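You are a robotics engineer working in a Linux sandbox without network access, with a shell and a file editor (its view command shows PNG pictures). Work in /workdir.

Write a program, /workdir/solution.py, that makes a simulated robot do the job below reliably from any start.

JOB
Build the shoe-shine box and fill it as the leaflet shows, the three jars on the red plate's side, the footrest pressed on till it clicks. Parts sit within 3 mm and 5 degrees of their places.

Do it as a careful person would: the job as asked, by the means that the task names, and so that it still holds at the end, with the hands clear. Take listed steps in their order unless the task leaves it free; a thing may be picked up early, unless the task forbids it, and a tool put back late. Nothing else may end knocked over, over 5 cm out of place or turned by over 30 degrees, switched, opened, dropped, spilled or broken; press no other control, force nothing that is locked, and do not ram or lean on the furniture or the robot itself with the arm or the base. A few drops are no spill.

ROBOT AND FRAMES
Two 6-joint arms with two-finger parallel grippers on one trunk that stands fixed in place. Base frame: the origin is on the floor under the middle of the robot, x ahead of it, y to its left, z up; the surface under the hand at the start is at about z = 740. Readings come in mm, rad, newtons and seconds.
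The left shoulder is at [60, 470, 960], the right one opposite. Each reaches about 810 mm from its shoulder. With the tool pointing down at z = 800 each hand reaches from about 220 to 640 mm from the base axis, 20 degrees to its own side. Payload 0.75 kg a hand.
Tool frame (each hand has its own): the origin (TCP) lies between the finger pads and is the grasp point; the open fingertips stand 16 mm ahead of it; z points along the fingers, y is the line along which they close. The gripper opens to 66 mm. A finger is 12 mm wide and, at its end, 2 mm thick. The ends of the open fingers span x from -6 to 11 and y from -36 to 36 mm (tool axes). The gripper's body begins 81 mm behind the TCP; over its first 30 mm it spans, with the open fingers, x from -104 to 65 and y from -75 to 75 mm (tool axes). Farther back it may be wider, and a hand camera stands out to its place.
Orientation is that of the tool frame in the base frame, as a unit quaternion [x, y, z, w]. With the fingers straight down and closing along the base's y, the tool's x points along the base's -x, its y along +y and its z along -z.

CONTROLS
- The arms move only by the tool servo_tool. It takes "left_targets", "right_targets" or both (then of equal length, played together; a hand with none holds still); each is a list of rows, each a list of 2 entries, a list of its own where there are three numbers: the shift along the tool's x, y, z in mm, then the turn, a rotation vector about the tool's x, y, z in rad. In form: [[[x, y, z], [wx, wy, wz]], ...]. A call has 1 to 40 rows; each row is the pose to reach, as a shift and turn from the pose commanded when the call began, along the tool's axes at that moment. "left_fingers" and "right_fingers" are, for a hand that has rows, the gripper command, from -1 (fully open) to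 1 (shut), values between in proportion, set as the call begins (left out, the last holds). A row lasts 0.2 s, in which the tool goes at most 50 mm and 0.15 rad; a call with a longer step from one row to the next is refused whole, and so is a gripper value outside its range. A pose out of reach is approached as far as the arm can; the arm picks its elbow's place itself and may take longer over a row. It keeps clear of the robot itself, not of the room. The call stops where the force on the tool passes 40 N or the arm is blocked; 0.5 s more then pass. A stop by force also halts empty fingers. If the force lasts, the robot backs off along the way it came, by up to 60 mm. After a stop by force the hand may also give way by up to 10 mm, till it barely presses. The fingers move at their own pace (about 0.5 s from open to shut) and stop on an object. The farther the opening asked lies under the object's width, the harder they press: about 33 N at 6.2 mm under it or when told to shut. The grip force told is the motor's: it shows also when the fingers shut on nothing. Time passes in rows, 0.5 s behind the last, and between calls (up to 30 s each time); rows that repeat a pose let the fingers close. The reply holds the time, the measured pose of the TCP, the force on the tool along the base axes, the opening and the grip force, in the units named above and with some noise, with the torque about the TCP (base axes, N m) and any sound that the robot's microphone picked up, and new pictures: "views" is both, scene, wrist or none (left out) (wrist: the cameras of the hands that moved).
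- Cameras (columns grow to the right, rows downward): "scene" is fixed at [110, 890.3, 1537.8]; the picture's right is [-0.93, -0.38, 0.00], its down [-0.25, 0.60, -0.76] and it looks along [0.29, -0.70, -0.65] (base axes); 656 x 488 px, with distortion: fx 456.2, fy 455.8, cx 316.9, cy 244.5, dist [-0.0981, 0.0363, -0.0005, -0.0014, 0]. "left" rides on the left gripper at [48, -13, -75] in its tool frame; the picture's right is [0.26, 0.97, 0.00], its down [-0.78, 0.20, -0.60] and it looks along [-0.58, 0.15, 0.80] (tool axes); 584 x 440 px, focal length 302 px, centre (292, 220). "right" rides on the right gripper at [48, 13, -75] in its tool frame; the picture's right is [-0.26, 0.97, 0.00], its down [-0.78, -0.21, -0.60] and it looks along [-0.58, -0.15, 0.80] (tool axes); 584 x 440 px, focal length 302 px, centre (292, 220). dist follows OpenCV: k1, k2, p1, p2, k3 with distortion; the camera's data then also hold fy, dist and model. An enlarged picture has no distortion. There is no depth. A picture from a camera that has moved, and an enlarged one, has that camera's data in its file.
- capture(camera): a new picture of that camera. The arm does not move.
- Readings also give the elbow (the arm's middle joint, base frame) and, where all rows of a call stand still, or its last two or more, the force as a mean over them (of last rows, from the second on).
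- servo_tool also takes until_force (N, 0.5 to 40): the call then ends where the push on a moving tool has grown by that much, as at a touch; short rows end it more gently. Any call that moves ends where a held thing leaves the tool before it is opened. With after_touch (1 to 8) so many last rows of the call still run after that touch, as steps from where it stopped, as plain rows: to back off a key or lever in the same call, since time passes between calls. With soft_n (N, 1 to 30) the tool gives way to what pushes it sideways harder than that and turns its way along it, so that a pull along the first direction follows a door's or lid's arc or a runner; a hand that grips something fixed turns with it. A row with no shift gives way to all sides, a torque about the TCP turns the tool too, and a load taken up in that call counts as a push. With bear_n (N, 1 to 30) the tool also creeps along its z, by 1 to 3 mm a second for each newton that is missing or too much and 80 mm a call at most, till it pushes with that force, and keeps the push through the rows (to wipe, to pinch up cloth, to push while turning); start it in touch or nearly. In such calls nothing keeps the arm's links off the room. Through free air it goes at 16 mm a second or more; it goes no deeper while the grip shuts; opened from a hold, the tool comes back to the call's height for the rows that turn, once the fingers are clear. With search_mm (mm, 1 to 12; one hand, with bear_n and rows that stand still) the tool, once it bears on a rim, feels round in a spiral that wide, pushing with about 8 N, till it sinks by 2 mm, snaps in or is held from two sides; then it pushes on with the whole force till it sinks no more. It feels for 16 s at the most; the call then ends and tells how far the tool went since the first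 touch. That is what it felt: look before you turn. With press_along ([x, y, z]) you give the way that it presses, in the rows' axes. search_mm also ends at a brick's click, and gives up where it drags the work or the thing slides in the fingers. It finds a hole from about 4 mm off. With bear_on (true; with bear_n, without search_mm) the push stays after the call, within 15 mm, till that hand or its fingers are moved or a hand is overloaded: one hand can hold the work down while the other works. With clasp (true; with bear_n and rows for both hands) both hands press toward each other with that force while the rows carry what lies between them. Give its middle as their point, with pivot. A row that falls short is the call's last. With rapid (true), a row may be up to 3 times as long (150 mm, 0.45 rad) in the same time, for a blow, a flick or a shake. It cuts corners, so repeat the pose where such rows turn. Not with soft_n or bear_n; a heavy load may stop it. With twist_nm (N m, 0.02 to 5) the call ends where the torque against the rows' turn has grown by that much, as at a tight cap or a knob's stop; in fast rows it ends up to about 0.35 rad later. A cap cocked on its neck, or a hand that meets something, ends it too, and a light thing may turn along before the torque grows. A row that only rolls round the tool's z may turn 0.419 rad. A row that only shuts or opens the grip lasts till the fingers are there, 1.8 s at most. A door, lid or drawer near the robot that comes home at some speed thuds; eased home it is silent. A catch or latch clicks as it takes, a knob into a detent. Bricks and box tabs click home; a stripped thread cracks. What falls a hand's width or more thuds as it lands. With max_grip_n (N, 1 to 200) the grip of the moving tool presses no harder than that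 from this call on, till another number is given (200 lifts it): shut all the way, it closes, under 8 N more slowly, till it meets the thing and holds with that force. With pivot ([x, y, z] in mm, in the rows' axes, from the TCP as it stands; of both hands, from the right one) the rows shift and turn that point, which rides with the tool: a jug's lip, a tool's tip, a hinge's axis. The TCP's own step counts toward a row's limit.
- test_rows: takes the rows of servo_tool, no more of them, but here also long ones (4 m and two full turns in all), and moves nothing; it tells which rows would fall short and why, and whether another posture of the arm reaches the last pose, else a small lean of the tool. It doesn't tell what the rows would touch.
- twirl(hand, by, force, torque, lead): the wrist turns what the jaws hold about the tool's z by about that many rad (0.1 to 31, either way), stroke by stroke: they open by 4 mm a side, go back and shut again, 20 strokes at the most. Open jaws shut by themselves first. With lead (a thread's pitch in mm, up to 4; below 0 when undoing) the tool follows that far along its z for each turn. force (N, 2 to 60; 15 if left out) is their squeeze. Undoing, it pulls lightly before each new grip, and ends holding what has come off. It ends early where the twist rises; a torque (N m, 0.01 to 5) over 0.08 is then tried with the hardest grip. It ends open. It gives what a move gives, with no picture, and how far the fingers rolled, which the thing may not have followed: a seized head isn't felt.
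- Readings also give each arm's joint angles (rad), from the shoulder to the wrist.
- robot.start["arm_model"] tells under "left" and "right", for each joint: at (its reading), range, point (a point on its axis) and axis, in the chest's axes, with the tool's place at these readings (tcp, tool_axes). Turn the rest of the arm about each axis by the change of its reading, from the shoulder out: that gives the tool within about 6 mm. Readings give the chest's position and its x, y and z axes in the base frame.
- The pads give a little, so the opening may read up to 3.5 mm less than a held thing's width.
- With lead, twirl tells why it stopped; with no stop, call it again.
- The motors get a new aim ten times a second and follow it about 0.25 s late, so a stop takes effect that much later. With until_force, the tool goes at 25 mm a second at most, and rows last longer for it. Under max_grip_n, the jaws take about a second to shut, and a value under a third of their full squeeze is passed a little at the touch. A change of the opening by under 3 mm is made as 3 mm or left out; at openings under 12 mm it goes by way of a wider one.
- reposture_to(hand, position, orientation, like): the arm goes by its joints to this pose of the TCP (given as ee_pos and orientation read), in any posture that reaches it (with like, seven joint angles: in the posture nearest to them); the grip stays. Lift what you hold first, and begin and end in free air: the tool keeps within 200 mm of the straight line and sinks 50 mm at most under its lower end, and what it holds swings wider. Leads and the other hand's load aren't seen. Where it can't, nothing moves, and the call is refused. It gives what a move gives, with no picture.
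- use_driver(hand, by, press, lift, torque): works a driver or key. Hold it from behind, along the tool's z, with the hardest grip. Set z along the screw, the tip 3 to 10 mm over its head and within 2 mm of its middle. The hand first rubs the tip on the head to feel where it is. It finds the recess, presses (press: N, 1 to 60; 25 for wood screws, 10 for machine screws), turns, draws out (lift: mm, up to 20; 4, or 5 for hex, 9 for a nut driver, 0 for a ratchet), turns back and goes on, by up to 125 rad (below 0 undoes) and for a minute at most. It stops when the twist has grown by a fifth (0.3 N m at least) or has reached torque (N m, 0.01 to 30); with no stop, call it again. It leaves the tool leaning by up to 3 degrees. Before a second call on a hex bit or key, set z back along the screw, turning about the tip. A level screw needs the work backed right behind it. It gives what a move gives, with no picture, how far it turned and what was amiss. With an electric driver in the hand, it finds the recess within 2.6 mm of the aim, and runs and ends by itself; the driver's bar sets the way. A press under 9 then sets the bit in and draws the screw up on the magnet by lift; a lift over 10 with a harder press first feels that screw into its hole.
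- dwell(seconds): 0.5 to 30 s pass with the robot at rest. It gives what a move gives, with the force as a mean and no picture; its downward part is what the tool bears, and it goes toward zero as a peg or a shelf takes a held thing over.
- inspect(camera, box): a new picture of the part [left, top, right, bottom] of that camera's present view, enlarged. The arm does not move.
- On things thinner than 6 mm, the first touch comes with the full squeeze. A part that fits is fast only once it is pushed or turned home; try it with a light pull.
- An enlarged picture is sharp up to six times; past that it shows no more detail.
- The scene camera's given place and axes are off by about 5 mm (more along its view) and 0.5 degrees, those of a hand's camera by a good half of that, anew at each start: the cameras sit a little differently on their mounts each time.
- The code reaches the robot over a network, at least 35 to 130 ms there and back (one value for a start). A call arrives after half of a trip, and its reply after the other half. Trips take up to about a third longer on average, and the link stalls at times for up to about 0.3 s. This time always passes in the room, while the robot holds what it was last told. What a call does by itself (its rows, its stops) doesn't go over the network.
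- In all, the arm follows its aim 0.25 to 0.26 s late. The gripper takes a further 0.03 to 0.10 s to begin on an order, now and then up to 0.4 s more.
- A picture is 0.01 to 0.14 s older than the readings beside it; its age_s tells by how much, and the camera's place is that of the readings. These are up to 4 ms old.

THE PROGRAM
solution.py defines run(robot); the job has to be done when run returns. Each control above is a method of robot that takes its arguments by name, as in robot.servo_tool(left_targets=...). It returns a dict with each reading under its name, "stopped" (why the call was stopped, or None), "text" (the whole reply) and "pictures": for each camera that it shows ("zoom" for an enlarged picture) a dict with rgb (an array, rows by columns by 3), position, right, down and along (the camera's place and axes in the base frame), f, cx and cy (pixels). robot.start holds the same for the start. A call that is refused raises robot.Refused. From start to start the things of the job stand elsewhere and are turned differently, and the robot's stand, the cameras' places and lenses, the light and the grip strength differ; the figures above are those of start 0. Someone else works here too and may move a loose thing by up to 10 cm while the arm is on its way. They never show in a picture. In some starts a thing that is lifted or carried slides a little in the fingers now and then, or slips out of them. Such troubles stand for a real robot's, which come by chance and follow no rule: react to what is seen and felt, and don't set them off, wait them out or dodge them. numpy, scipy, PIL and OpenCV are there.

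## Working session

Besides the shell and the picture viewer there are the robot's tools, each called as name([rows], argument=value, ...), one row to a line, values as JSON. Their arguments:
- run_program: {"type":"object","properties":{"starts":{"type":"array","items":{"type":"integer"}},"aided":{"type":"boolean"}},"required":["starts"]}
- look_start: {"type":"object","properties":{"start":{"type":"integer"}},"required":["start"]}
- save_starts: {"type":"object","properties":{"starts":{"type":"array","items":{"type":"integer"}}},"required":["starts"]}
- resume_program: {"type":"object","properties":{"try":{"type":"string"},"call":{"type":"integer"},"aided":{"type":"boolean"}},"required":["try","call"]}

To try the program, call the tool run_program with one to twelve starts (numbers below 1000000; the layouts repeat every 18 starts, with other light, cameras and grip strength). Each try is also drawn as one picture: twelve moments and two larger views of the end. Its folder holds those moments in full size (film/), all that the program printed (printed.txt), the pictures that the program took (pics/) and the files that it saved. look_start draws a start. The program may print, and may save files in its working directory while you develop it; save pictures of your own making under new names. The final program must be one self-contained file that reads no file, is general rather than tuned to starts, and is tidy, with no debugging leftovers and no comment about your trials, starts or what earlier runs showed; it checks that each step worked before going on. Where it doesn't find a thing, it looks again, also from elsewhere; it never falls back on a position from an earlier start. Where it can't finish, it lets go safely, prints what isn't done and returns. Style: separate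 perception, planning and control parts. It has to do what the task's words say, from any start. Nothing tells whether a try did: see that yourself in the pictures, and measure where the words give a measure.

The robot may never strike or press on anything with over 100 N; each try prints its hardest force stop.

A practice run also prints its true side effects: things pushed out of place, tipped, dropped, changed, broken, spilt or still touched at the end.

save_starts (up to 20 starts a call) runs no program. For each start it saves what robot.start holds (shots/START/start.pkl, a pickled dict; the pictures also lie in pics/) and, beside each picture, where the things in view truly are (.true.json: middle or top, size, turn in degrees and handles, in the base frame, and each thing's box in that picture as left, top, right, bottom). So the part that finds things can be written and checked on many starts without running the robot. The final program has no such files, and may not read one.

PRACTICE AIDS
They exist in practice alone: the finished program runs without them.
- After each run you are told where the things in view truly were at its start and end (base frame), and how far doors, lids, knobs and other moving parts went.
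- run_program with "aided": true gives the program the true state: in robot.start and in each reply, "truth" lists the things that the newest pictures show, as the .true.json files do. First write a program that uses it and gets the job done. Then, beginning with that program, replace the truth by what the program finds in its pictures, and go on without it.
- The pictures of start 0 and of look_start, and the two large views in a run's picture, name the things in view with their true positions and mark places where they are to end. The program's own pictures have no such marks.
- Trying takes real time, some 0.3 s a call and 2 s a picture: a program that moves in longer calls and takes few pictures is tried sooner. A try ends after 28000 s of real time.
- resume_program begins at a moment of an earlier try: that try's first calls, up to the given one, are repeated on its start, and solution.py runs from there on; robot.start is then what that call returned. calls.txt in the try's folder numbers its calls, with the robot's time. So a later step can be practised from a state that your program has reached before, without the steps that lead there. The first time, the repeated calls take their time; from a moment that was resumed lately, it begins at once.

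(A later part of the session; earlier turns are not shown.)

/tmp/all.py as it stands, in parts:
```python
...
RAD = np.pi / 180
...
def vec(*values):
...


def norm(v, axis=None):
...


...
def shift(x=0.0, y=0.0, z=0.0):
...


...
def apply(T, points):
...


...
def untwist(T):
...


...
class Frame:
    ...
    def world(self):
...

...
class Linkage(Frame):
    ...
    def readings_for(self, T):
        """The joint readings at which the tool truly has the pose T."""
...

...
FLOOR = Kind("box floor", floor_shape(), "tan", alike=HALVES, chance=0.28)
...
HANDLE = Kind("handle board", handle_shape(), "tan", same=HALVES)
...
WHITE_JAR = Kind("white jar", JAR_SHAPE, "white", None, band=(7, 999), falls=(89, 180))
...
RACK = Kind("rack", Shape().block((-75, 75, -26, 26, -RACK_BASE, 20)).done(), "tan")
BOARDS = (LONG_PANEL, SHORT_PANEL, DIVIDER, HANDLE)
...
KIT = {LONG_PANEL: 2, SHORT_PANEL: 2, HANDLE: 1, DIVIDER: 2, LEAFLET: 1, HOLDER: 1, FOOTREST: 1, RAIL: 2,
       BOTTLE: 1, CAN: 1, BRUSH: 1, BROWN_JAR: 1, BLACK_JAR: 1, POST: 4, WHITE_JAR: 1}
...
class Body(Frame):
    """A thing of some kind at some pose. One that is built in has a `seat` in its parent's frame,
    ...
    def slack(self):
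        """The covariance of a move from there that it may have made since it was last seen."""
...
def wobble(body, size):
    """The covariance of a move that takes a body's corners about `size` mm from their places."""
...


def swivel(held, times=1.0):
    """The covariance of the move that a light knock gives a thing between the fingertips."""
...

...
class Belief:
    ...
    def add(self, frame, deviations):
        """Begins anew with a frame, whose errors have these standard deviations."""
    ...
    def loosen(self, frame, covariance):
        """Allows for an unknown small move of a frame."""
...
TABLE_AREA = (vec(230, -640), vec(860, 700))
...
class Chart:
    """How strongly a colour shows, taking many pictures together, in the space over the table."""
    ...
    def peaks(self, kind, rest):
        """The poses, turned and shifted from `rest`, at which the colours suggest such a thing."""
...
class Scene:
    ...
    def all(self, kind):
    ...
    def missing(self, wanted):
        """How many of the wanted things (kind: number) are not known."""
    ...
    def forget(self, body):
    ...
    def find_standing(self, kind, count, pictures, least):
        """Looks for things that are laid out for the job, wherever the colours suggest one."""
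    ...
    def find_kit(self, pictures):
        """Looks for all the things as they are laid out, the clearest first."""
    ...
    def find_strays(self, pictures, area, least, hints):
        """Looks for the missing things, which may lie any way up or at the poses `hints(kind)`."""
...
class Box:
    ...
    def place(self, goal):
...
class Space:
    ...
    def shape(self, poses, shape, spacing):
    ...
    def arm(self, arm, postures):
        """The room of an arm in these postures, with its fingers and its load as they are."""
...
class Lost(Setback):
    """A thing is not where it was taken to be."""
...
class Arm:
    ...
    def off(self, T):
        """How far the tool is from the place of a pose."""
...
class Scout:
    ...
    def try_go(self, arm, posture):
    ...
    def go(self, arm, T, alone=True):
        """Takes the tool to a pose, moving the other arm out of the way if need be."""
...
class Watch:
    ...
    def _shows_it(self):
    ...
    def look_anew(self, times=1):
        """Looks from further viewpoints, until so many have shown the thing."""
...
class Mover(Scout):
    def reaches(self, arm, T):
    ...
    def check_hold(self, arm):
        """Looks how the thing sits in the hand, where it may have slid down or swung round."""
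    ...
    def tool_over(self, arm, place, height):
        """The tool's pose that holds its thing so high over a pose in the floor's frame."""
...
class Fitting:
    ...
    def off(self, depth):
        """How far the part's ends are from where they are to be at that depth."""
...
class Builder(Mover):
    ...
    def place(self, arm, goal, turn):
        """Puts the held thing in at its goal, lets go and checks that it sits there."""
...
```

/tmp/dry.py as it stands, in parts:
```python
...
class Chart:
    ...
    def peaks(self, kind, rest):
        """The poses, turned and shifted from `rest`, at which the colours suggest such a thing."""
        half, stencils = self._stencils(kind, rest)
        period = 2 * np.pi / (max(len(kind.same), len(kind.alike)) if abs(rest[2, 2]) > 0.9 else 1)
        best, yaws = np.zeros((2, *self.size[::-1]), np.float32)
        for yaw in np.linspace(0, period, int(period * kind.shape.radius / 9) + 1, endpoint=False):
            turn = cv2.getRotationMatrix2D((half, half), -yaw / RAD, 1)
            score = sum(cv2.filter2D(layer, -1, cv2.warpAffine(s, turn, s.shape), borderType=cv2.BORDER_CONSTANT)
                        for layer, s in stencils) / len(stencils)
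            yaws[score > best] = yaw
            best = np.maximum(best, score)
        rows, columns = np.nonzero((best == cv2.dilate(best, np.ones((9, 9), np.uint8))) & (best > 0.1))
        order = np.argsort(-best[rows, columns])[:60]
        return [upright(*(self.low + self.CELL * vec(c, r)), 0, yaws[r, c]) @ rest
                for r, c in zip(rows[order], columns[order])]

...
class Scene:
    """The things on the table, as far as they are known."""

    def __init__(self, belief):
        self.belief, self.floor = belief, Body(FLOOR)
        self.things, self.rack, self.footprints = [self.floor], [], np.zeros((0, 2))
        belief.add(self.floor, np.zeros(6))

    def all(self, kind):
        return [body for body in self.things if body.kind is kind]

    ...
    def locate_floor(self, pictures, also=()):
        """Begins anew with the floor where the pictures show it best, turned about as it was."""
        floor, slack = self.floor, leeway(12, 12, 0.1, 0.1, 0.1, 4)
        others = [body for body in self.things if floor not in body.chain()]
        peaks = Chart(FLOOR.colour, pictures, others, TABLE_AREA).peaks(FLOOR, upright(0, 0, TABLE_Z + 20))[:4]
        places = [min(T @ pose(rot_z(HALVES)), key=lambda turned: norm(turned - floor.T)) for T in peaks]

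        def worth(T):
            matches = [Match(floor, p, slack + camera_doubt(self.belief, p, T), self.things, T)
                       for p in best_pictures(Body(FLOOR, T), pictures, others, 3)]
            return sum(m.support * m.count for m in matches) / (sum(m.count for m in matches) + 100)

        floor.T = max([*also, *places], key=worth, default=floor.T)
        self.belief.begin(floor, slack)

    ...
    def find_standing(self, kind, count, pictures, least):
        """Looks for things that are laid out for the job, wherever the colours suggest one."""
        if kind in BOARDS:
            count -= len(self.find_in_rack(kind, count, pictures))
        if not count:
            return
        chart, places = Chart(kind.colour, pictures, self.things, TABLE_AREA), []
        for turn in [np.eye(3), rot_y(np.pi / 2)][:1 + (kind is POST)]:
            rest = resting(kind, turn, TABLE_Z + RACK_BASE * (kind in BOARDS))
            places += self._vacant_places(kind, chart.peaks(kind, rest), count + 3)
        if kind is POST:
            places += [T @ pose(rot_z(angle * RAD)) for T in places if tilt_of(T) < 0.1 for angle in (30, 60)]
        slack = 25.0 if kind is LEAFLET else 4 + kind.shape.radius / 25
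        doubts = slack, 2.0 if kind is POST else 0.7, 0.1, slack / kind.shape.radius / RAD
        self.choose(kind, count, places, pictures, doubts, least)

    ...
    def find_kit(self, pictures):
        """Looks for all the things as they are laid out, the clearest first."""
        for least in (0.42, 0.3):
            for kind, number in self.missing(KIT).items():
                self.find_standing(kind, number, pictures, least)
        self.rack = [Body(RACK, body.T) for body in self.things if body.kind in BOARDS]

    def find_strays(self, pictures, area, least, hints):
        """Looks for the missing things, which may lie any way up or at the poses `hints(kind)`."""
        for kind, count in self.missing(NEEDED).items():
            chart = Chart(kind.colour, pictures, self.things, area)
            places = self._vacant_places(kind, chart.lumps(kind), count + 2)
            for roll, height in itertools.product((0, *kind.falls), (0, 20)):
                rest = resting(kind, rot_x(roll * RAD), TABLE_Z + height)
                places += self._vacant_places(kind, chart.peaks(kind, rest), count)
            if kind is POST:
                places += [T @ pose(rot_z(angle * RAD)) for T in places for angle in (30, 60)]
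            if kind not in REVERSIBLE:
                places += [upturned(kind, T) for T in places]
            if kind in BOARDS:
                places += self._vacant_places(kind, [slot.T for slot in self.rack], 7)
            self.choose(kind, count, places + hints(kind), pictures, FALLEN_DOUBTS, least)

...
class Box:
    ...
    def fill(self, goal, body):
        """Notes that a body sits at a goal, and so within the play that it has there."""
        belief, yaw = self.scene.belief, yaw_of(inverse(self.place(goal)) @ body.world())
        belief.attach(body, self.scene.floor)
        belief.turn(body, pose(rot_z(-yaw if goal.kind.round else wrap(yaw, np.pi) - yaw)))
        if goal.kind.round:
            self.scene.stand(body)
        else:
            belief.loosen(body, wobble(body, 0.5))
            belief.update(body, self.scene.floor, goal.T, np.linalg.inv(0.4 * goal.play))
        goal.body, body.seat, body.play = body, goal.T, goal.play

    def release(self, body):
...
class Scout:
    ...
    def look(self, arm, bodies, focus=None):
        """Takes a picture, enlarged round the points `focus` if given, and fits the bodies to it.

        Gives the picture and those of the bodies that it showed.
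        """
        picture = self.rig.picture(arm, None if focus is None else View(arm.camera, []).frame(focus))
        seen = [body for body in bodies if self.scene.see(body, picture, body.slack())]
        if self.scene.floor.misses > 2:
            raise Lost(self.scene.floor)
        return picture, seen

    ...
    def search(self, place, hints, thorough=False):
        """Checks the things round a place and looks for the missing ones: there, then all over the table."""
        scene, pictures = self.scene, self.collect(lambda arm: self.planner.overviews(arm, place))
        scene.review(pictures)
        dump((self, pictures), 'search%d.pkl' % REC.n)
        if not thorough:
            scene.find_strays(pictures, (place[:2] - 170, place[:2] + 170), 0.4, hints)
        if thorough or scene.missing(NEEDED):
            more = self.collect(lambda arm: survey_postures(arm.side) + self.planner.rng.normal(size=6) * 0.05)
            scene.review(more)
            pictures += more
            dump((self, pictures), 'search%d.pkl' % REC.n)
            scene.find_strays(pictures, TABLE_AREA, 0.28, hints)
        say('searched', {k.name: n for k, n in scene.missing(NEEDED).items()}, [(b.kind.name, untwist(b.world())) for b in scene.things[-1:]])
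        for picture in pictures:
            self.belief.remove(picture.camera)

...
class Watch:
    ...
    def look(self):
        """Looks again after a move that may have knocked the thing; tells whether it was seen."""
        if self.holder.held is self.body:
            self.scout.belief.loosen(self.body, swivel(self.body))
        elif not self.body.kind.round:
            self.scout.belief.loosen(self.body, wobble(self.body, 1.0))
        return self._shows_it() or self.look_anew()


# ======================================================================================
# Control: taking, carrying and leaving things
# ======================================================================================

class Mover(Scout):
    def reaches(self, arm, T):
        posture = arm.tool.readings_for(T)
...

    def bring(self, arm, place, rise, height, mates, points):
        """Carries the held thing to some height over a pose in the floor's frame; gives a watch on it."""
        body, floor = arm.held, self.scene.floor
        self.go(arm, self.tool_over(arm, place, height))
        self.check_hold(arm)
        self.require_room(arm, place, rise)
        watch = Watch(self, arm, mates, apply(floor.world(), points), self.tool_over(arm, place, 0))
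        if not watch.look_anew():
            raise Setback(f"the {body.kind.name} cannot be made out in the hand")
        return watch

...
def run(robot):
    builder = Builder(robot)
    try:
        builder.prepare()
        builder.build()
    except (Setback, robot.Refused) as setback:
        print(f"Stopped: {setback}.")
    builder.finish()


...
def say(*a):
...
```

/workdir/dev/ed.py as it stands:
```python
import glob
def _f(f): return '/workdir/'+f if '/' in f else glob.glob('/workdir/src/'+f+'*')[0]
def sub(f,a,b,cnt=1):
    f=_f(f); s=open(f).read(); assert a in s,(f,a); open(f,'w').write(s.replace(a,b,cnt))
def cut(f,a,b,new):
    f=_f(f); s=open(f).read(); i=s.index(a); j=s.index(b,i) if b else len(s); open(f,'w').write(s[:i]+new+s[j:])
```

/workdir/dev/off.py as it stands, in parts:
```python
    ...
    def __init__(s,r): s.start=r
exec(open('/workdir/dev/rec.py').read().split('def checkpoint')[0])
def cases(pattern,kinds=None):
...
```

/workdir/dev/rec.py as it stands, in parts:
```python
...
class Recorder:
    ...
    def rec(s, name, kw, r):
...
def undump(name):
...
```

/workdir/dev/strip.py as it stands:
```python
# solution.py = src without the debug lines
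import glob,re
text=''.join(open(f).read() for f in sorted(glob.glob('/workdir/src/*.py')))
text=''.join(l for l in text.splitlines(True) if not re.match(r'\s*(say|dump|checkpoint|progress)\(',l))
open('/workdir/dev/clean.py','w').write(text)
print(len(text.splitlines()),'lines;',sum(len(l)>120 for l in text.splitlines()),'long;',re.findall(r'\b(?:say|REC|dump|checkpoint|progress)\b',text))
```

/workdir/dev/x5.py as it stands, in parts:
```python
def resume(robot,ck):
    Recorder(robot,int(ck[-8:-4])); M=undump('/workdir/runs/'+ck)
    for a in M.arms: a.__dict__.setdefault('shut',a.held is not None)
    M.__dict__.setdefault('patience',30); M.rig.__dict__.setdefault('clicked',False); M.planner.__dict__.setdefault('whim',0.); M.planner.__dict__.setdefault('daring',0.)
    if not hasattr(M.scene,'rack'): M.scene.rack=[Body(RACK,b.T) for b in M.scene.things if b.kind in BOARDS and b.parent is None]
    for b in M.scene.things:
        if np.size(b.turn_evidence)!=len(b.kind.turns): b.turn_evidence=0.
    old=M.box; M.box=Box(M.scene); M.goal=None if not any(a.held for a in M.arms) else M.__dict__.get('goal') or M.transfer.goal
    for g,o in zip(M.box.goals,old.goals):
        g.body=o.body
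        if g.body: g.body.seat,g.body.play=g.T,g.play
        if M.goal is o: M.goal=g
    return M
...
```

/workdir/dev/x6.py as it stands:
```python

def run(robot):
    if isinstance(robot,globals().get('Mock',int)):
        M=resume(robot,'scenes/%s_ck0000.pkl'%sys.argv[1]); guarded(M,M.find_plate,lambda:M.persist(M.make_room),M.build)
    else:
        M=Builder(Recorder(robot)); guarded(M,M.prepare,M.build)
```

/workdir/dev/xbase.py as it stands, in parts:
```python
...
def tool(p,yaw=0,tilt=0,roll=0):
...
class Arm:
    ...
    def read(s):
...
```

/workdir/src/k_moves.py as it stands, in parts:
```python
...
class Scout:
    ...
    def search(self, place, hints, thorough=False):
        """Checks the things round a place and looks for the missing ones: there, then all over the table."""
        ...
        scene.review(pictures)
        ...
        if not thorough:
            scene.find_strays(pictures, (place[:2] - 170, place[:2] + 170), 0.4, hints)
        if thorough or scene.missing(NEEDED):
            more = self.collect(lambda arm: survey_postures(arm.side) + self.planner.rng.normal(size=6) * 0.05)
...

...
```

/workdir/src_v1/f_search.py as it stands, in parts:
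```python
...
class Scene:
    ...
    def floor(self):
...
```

```bash
cd /workdir; cp -r src /tmp/src_038; cat > /tmp/ed1.py <<'E'
exec(open('/workdir/dev/ed.py').read())
sub('f_','''        self.things, self.rack, self.footprints = [self.floor], [], np.zeros((0, 2))
''','''        self.things, self.rack, self.footprints, self.area = [self.floor], [], np.zeros((0, 2)), TABLE_AREA
''')
sub('f_','''    """The things on the table, as far as they are known."""
''','''    """The things on the table, as far as they are known, and the `area` in which they may lie."""
''')
sub('f_','''            score = sum(cv2.filter2D(layer, -1, cv2.warpAffine(s, turn, s.shape), borderType=cv2.BORDER_CONSTANT)
                        for layer, s in stencils) / len(stencils)
''','''            score = sum(cv2.filter2D(layer, -1, cv2.warpAffine(s, turn, s.shape)) for layer, s in stencils) / 3
''')
sub('f_','''peaks = Chart(FLOOR.colour, pictures, others, TABLE_AREA)''','''peaks = Chart(FLOOR.colour, pictures, others, self.area)''')
sub('f_','''chart, places = Chart(kind.colour, pictures, self.things, TABLE_AREA), []''','''chart, places = Chart(kind.colour, pictures, self.things, self.area), []''')
sub('f_','''chart.peaks(kind, rest), count + 3)''','''chart.peaks(kind, rest), count + (7 if kind.round else 3))''')
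cut('f_','''        """Looks for all the things as they are laid out, the clearest first."""''','''    def find_strays(''','''        """Looks for all the things as they are laid out, the clearest first.

        The handle board stands at the table's left end; what lies beyond it is not part of the job.
        """
        for least in (0.42, 0.3):
            for kind, number in self.missing(KIT).items():
                self.find_standing(kind, number, pictures, least)
                for handle in self.all(HANDLE):
                    self.area = TABLE_AREA[0], vec(TABLE_AREA[1][0], handle.T[1, 3] + 100)
        self.rack = [Body(RACK, body.T) for body in self.things if body.kind in BOARDS]

''')
sub('f_','''    def find_strays(self, pictures, area, least, hints):
        """Looks for the missing things, which may lie any way up or at the poses `hints(kind)`."""
''','''    def find_strays(self, pictures, area, least, hints):
        """Looks for the missing things, which may lie any way up or at the poses `hints(kind)`."""
        area = area[0], np.minimum(area[1], np.maximum(self.area[1], area[0] + 170))
''')
sub('f_','''chart.peaks(kind, rest), count)
''','''chart.peaks(kind, rest), count + (roll == height == 0))
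''')
sub('k_','''scene.find_strays(pictures, TABLE_AREA, 0.28, hints)''','''scene.find_strays(pictures, scene.area, 0.28, hints)''')
sub('k_','''        if self.scene.floor.misses > 2:
            raise Lost(self.scene.floor)
''','''        for body in (self.scene.floor, *bodies):
            if body.misses > 2 and (body.kind is FLOOR or body.seat is not None):
                raise Lost(body)
''')
cut('k_','''        """Looks again after a move that may have knocked the thing; tells whether it was seen."""''','''

# =====''','''        """Looks again after a move that may have knocked the thing; tells whether it was seen.

        A thing seldom tips out of the plane of the finger pads, so one view is not trusted for that.
        """
        body, belief, held, closing = self.body, self.scout.belief, self.holder.held is self.body, self.body.T[1, :3]
        if held or not body.kind.round:
            belief.loosen(body, swivel(body) if held else wobble(body, 1.0))
        seen = self._shows_it()
        if held and closing @ body.T[1, :3] < np.cos(1.5 * RAD):
            say('NOTE tipped')
            belief.loosen(body, body.slack())
            return self.look_anew()
        return seen or self.look_anew()
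''')
sub('k_','''    def bring(self, arm, place, rise, height, mates, points):''','''    def carry_high(self, arm, T):
        """Takes a thing that is held far off its middle high over a tool's pose, as it may swing down on the way."""
        lever = norm((apply(arm.held.world(), arm.held.shape.middle) - arm.tool.T[:3, 3])[:2])
        if lever > 40 and norm((T - arm.tool.T)[:2, 3]) > 80:
            for end in (arm.tool.T, T):
                for high in shift(z=min(1.2 * lever, 110) * vec(1, 0.7, 0.4)) @ end:
                    if self.reaches(arm, high) and self.try_go(arm, arm.tool.readings_for(high)):
                        say('high', (high - end)[2, 3])
                        break
            self.check_hold(arm)

    def bring(self, arm, place, rise, height, mates, points):''')
sub('k_','''        self.go(arm, self.tool_over(arm, place, height))
        self.check_hold(arm)
        self.require''','''        self.carry_high(arm, self.tool_over(arm, place, height))
        self.go(arm, self.tool_over(arm, place, height))
        self.check_hold(arm)
        self.require''')
sub('m_','''    except (Setback, robot.Refused) as setback:
        print(f"Stopped: {setback}.")''','''    except Exception as trouble:
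        print(f"Stopped: {trouble}.")''')
sub('g_','''        goal.body, body.seat, body.play = body, goal.T, goal.play
''','''        goal.body, body.seat, body.play, body.misses = body, goal.T, goal.play, 0
''')
E
python3 /tmp/ed1.py; grep -n "def correct" -A8 src/a_*.py; grep -n "def put" -A6 src/a_*.py; grep -n "def attach" -A6 src/a_*.py; cat dev/dry.sh; ls runs | tail -30 | tr '\n' ' '; ls runs/scenes | head -3
```

```text
152:    def correct(self, errors):
153-        self.T = self.T @ twist(errors)
154-
155-
156-class Shape:
157-    """The edges of a thing, as points with tangents, and its volume, as convex solids."""
158-
159-    def __init__(self):
160-        self.points = np.zeros((0, 3))
139:    def put(self, T):
140-        T = T if self.parent is None else inverse(self.parent.world()) @ T
141-        self.T = twist(untwist(T))
142-
143-    def attach(self, parent):
144-        T = self.world()
145-        self.parent = parent
143:    def attach(self, parent):
144-        T = self.world()
145-        self.parent = parent
146-        self.put(T)
147-
148-    def motions(self):
149-        """How the frame moves in the base frame with each of its unknown errors."""
#!/bin/bash
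# dry.sh [args]: runs solution.py against the kinematic mock
cd /workdir; cat ${SOL:-solution.py} dev/mock.py > /tmp/dry$$.py; OMP_NUM_THREADS=1 OPENBLAS_NUM_THREADS=1 python3 /tmp/dry$$.py "$@"; mv /tmp/dry$$.py /tmp/dry.py
035_start84 036_start120 036_start72 036_start73 036_start75 036_start76 036_start77 036_start81 036_start82 036_start83 036_start85 036_start86 036_start88 037_start85 038_start118 038_start121 038_start122 038_start123 038_start124 038_start125 038_start126 038_start127 038_start128 038_start129 038_start130 038_start131 scenes sol026.py sol034.py sol036.py 0_ck0000.pkl
10_ck0000.pkl
11_ck0000.pkl
```

```bash
cd /workdir; cat > /tmp/ed1.py <<'E'
exec(open('/workdir/dev/ed.py').read())
sub('f_','''        area = area[0], np.minimum(area[1], np.maximum(self.area[1], area[0] + 170))
''','')
sub('f_','''                for handle in self.all(HANDLE):
                    self.area = TABLE_AREA[0], vec(TABLE_AREA[1][0], handle.T[1, 3] + 100)
''','''                if kind is HANDLE and self.all(kind):
                    self.area = TABLE_AREA[0], vec(TABLE_AREA[1][0], self.footprints[:, 1].max() + 85)
''')
sub('k_','''            scene.find_strays(pictures, (place[:2] - 170, place[:2] + 170), 0.4, hints)
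''','''            near = np.add.outer((-170, 170), place[:2].clip(*scene.area))
            scene.find_strays(pictures, np.minimum(near, scene.area[1]), 0.4, hints)
''')
sub('dev/rec.py','''    old=M.box;''','''    M.scene.__dict__.setdefault('area',TABLE_AREA)
    old=M.box;''')
E
python3 /tmp/ed1.py
cat > dev/w4.py <<'E'
# re-run find_kit on the survey pictures of some runs
exec(open('/workdir/dev/off.py').read())
REC=None
M,pics=undump('runs/038_start118/search112.pkl'); sc=M.scene; sc.area=TABLE_AREA
for b in sc.things[1:]: sc.forget(b)
sc.footprints=np.zeros((0,2)); t=time.time()
sc.find_kit(pics[-22:]); print(time.time()-t, sc.area, sc.missing(KIT))
for b in sc.things[-6:]: print(b.kind.name, untwist(b.world())[:3])
sc.forget(sc.all(WHITE_JAR)[0]); t=time.time()
sc.find_strays(pics,sc.area,.28,lambda k:[]); print(time.time()-t,untwist(sc.things[-1].world()))
sc.forget(sc.all(WHITE_JAR)[0]); t=time.time()
near = np.add.outer((-170, 170), vec(600,-150).clip(*sc.area))
sc.find_strays(pics,np.minimum(near, sc.area[1]),.4,lambda k:[]); print(time.time()-t,untwist(sc.things[-1].world()))
E
dev/build.sh dev/rec.py dev/x5.py dev/x6.py; (dev/dry.sh 5 > /tmp/out_5 2>&1 &) ; OMP_NUM_THREADS=1 python3 dev/w4.py
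```

```text
44.191553831100464 (array([ 230., -640.]), array([860.  , 528.28])) {}
black jar [ 550.43 -505.64  739.22]
corner post [ 729.68 -473.08  750.98]
corner post [ 501.04 -206.62  751.47]
corner post [345.42 -27.7  751.72]
corner post [ 333.04 -140.22  752.25]
white jar [ 697.72 -234.65  740.14]
9.510306119918823 [ 697.93 -234.61  740.13    0.     -0.01    0.  ]
5.185059309005737 [ 697.98 -234.62  740.12    0.     -0.01    0.  ]Traceback (most recent call last):
  File "/tmp/ed1.py", line 13, in <module>
    sub('dev/rec.py','''    old=M.box;''','''    M.scene.__dict__.setdefault('area',TABLE_AREA)
    ~~~^^^^^^^^^^^^^^^^^^^^^^^^^^^^^^^^^^^^^^^^^^^^^^^^^^^^^^^^^^^^^^^^^^^^^^^^^^^^^^^^^^^^^^^^
        old=M.box;''')
        ^^^^^^^^^^^^^^
  File "<string>", line 4, in sub
AssertionError: ('/workdir/dev/rec.py', '    old=M.box;')
```

```bash
cd /workdir; pkill -f /tmp/dry; python3 - <<'E'
exec(open('/workdir/dev/ed.py').read())
sub('dev/x5.py','''    old=M.box;''','''    M.scene.__dict__.setdefault('area',TABLE_AREA)
    old=M.box;''')
E
dev/build.sh dev/rec.py dev/x5.py dev/x6.py; (dev/dry.sh 5 > /tmp/out_5 2>&1 &) ; dev/dry.sh 1 > /tmp/out_1 2>&1; sleep 20; for l in 5 1; do tail -3 /tmp/out_$l; python3 dev/sum.py /tmp/mock_$l/say.txt | cut -c1-400; grep -c high /tmp/mock_$l/say.txt;  grep high /tmp/mock_$l/say.txt | tr '\n' ' '; done
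```

```text
[767] CHECKPOINT footrest[-1.1 -0.4  0.6  0.2  0.6 -0.5] cpu 234 t=1084
[779] final [('corne', '0.1/0.2'), ('corne', '0.0/0.1'), ('corne', '0.1/0.2'), ('corne', '0.0/0.1'), ('long ', '0.1/0.0'), ('long ', '0.2/0.1'), ('short', '0.2/0.0'), ('short', '0.1/0.0'), ('divid', '0.4/0.2'), ('divid', '0.1/0.0'), ('handl', '0.2/0.0'), ('rail', '0.2/0.1'), ('rail', '0.6/0.1'), ('brown', '0.1/0.0'), ('black', '0.1/0.0'), ('white', '0.0/0.0'), ('brush', '0.0/0.0'), ('bottl', '0.0/0.0'), ('can', '0.0/0.0'), ('footr', '1.2/0.8')]

mock_5  cp:R. cp:L. cp:R. cp:R+S cp:L. lp:L. lp:L+S lp:L. sp:L. sp:L. d:L. d:L. hb:L. r:L. r:L. bj:R. bj:R+S bj:L. wj:R. b:R+S b:L. b:L. c:R. f:L. 234s [767]
4
[169] high 110.0 [170] high 110.0 [208] high 110.0 [209] high 110.0 [871] CHECKPOINT footrest[ 1.1  1.1  0.3  0.4 -0.6  0.1] cpu 236 t=1231
[881] final [('corne', '0.1/0.0'), ('corne', '0.1/0.1'), ('corne', '0.1/0.1'), ('corne', '0.0/0.0'), ('long ', '0.1/0.0'), ('long ', '0.5/0.1'), ('short', '0.2/0.0'), ('short', '0.0/0.0'), ('divid', '0.1/0.0'), ('divid', '0.2/0.0'), ('handl', '0.4/0.1'), ('rail', '0.2/0.0'), ('rail', '0.7/0.0'), ('brown', '0.0/0.0'), ('black', '0.1/0.0'), ('white', '0.1/0.0'), ('brush', '0.1/0.0'), ('bottl', '0.2/0.0'), ('can', '0.2/0.0'), ('footr', '1.5/0.7')]

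mock_1  cp:R. cp:R+S cp:L. cp:R+S cp:L. cp:R+S cp:R. lp:L. lp:L+S lp:L+S lp:L. sp:L. sp:L+S sp:R. d:L. d:L. hb:L. r:L. r:R. bj:R. bj:R+S bj:L. wj:R. b:R+S b:L. b:L. c:R. f:R. 236s [871]
6
[219] high 110.0 [220] high 110.0 [263] high 110.0 [264] high 110.0 [318] high 89.97591909892981 [319] high 62.9831433692508 
```

```bash
cd /workdir; cp solution.py runs/sol039.py; python3 dev/strip.py; wc -l dev/clean.py solution.py; python3 -c "import ast;ast.parse(open('/workdir/dev/clean.py').read())"
```

```text
3308 lines; 0 long; []
  3308 dev/clean.py
  3431 solution.py
  6739 total
```

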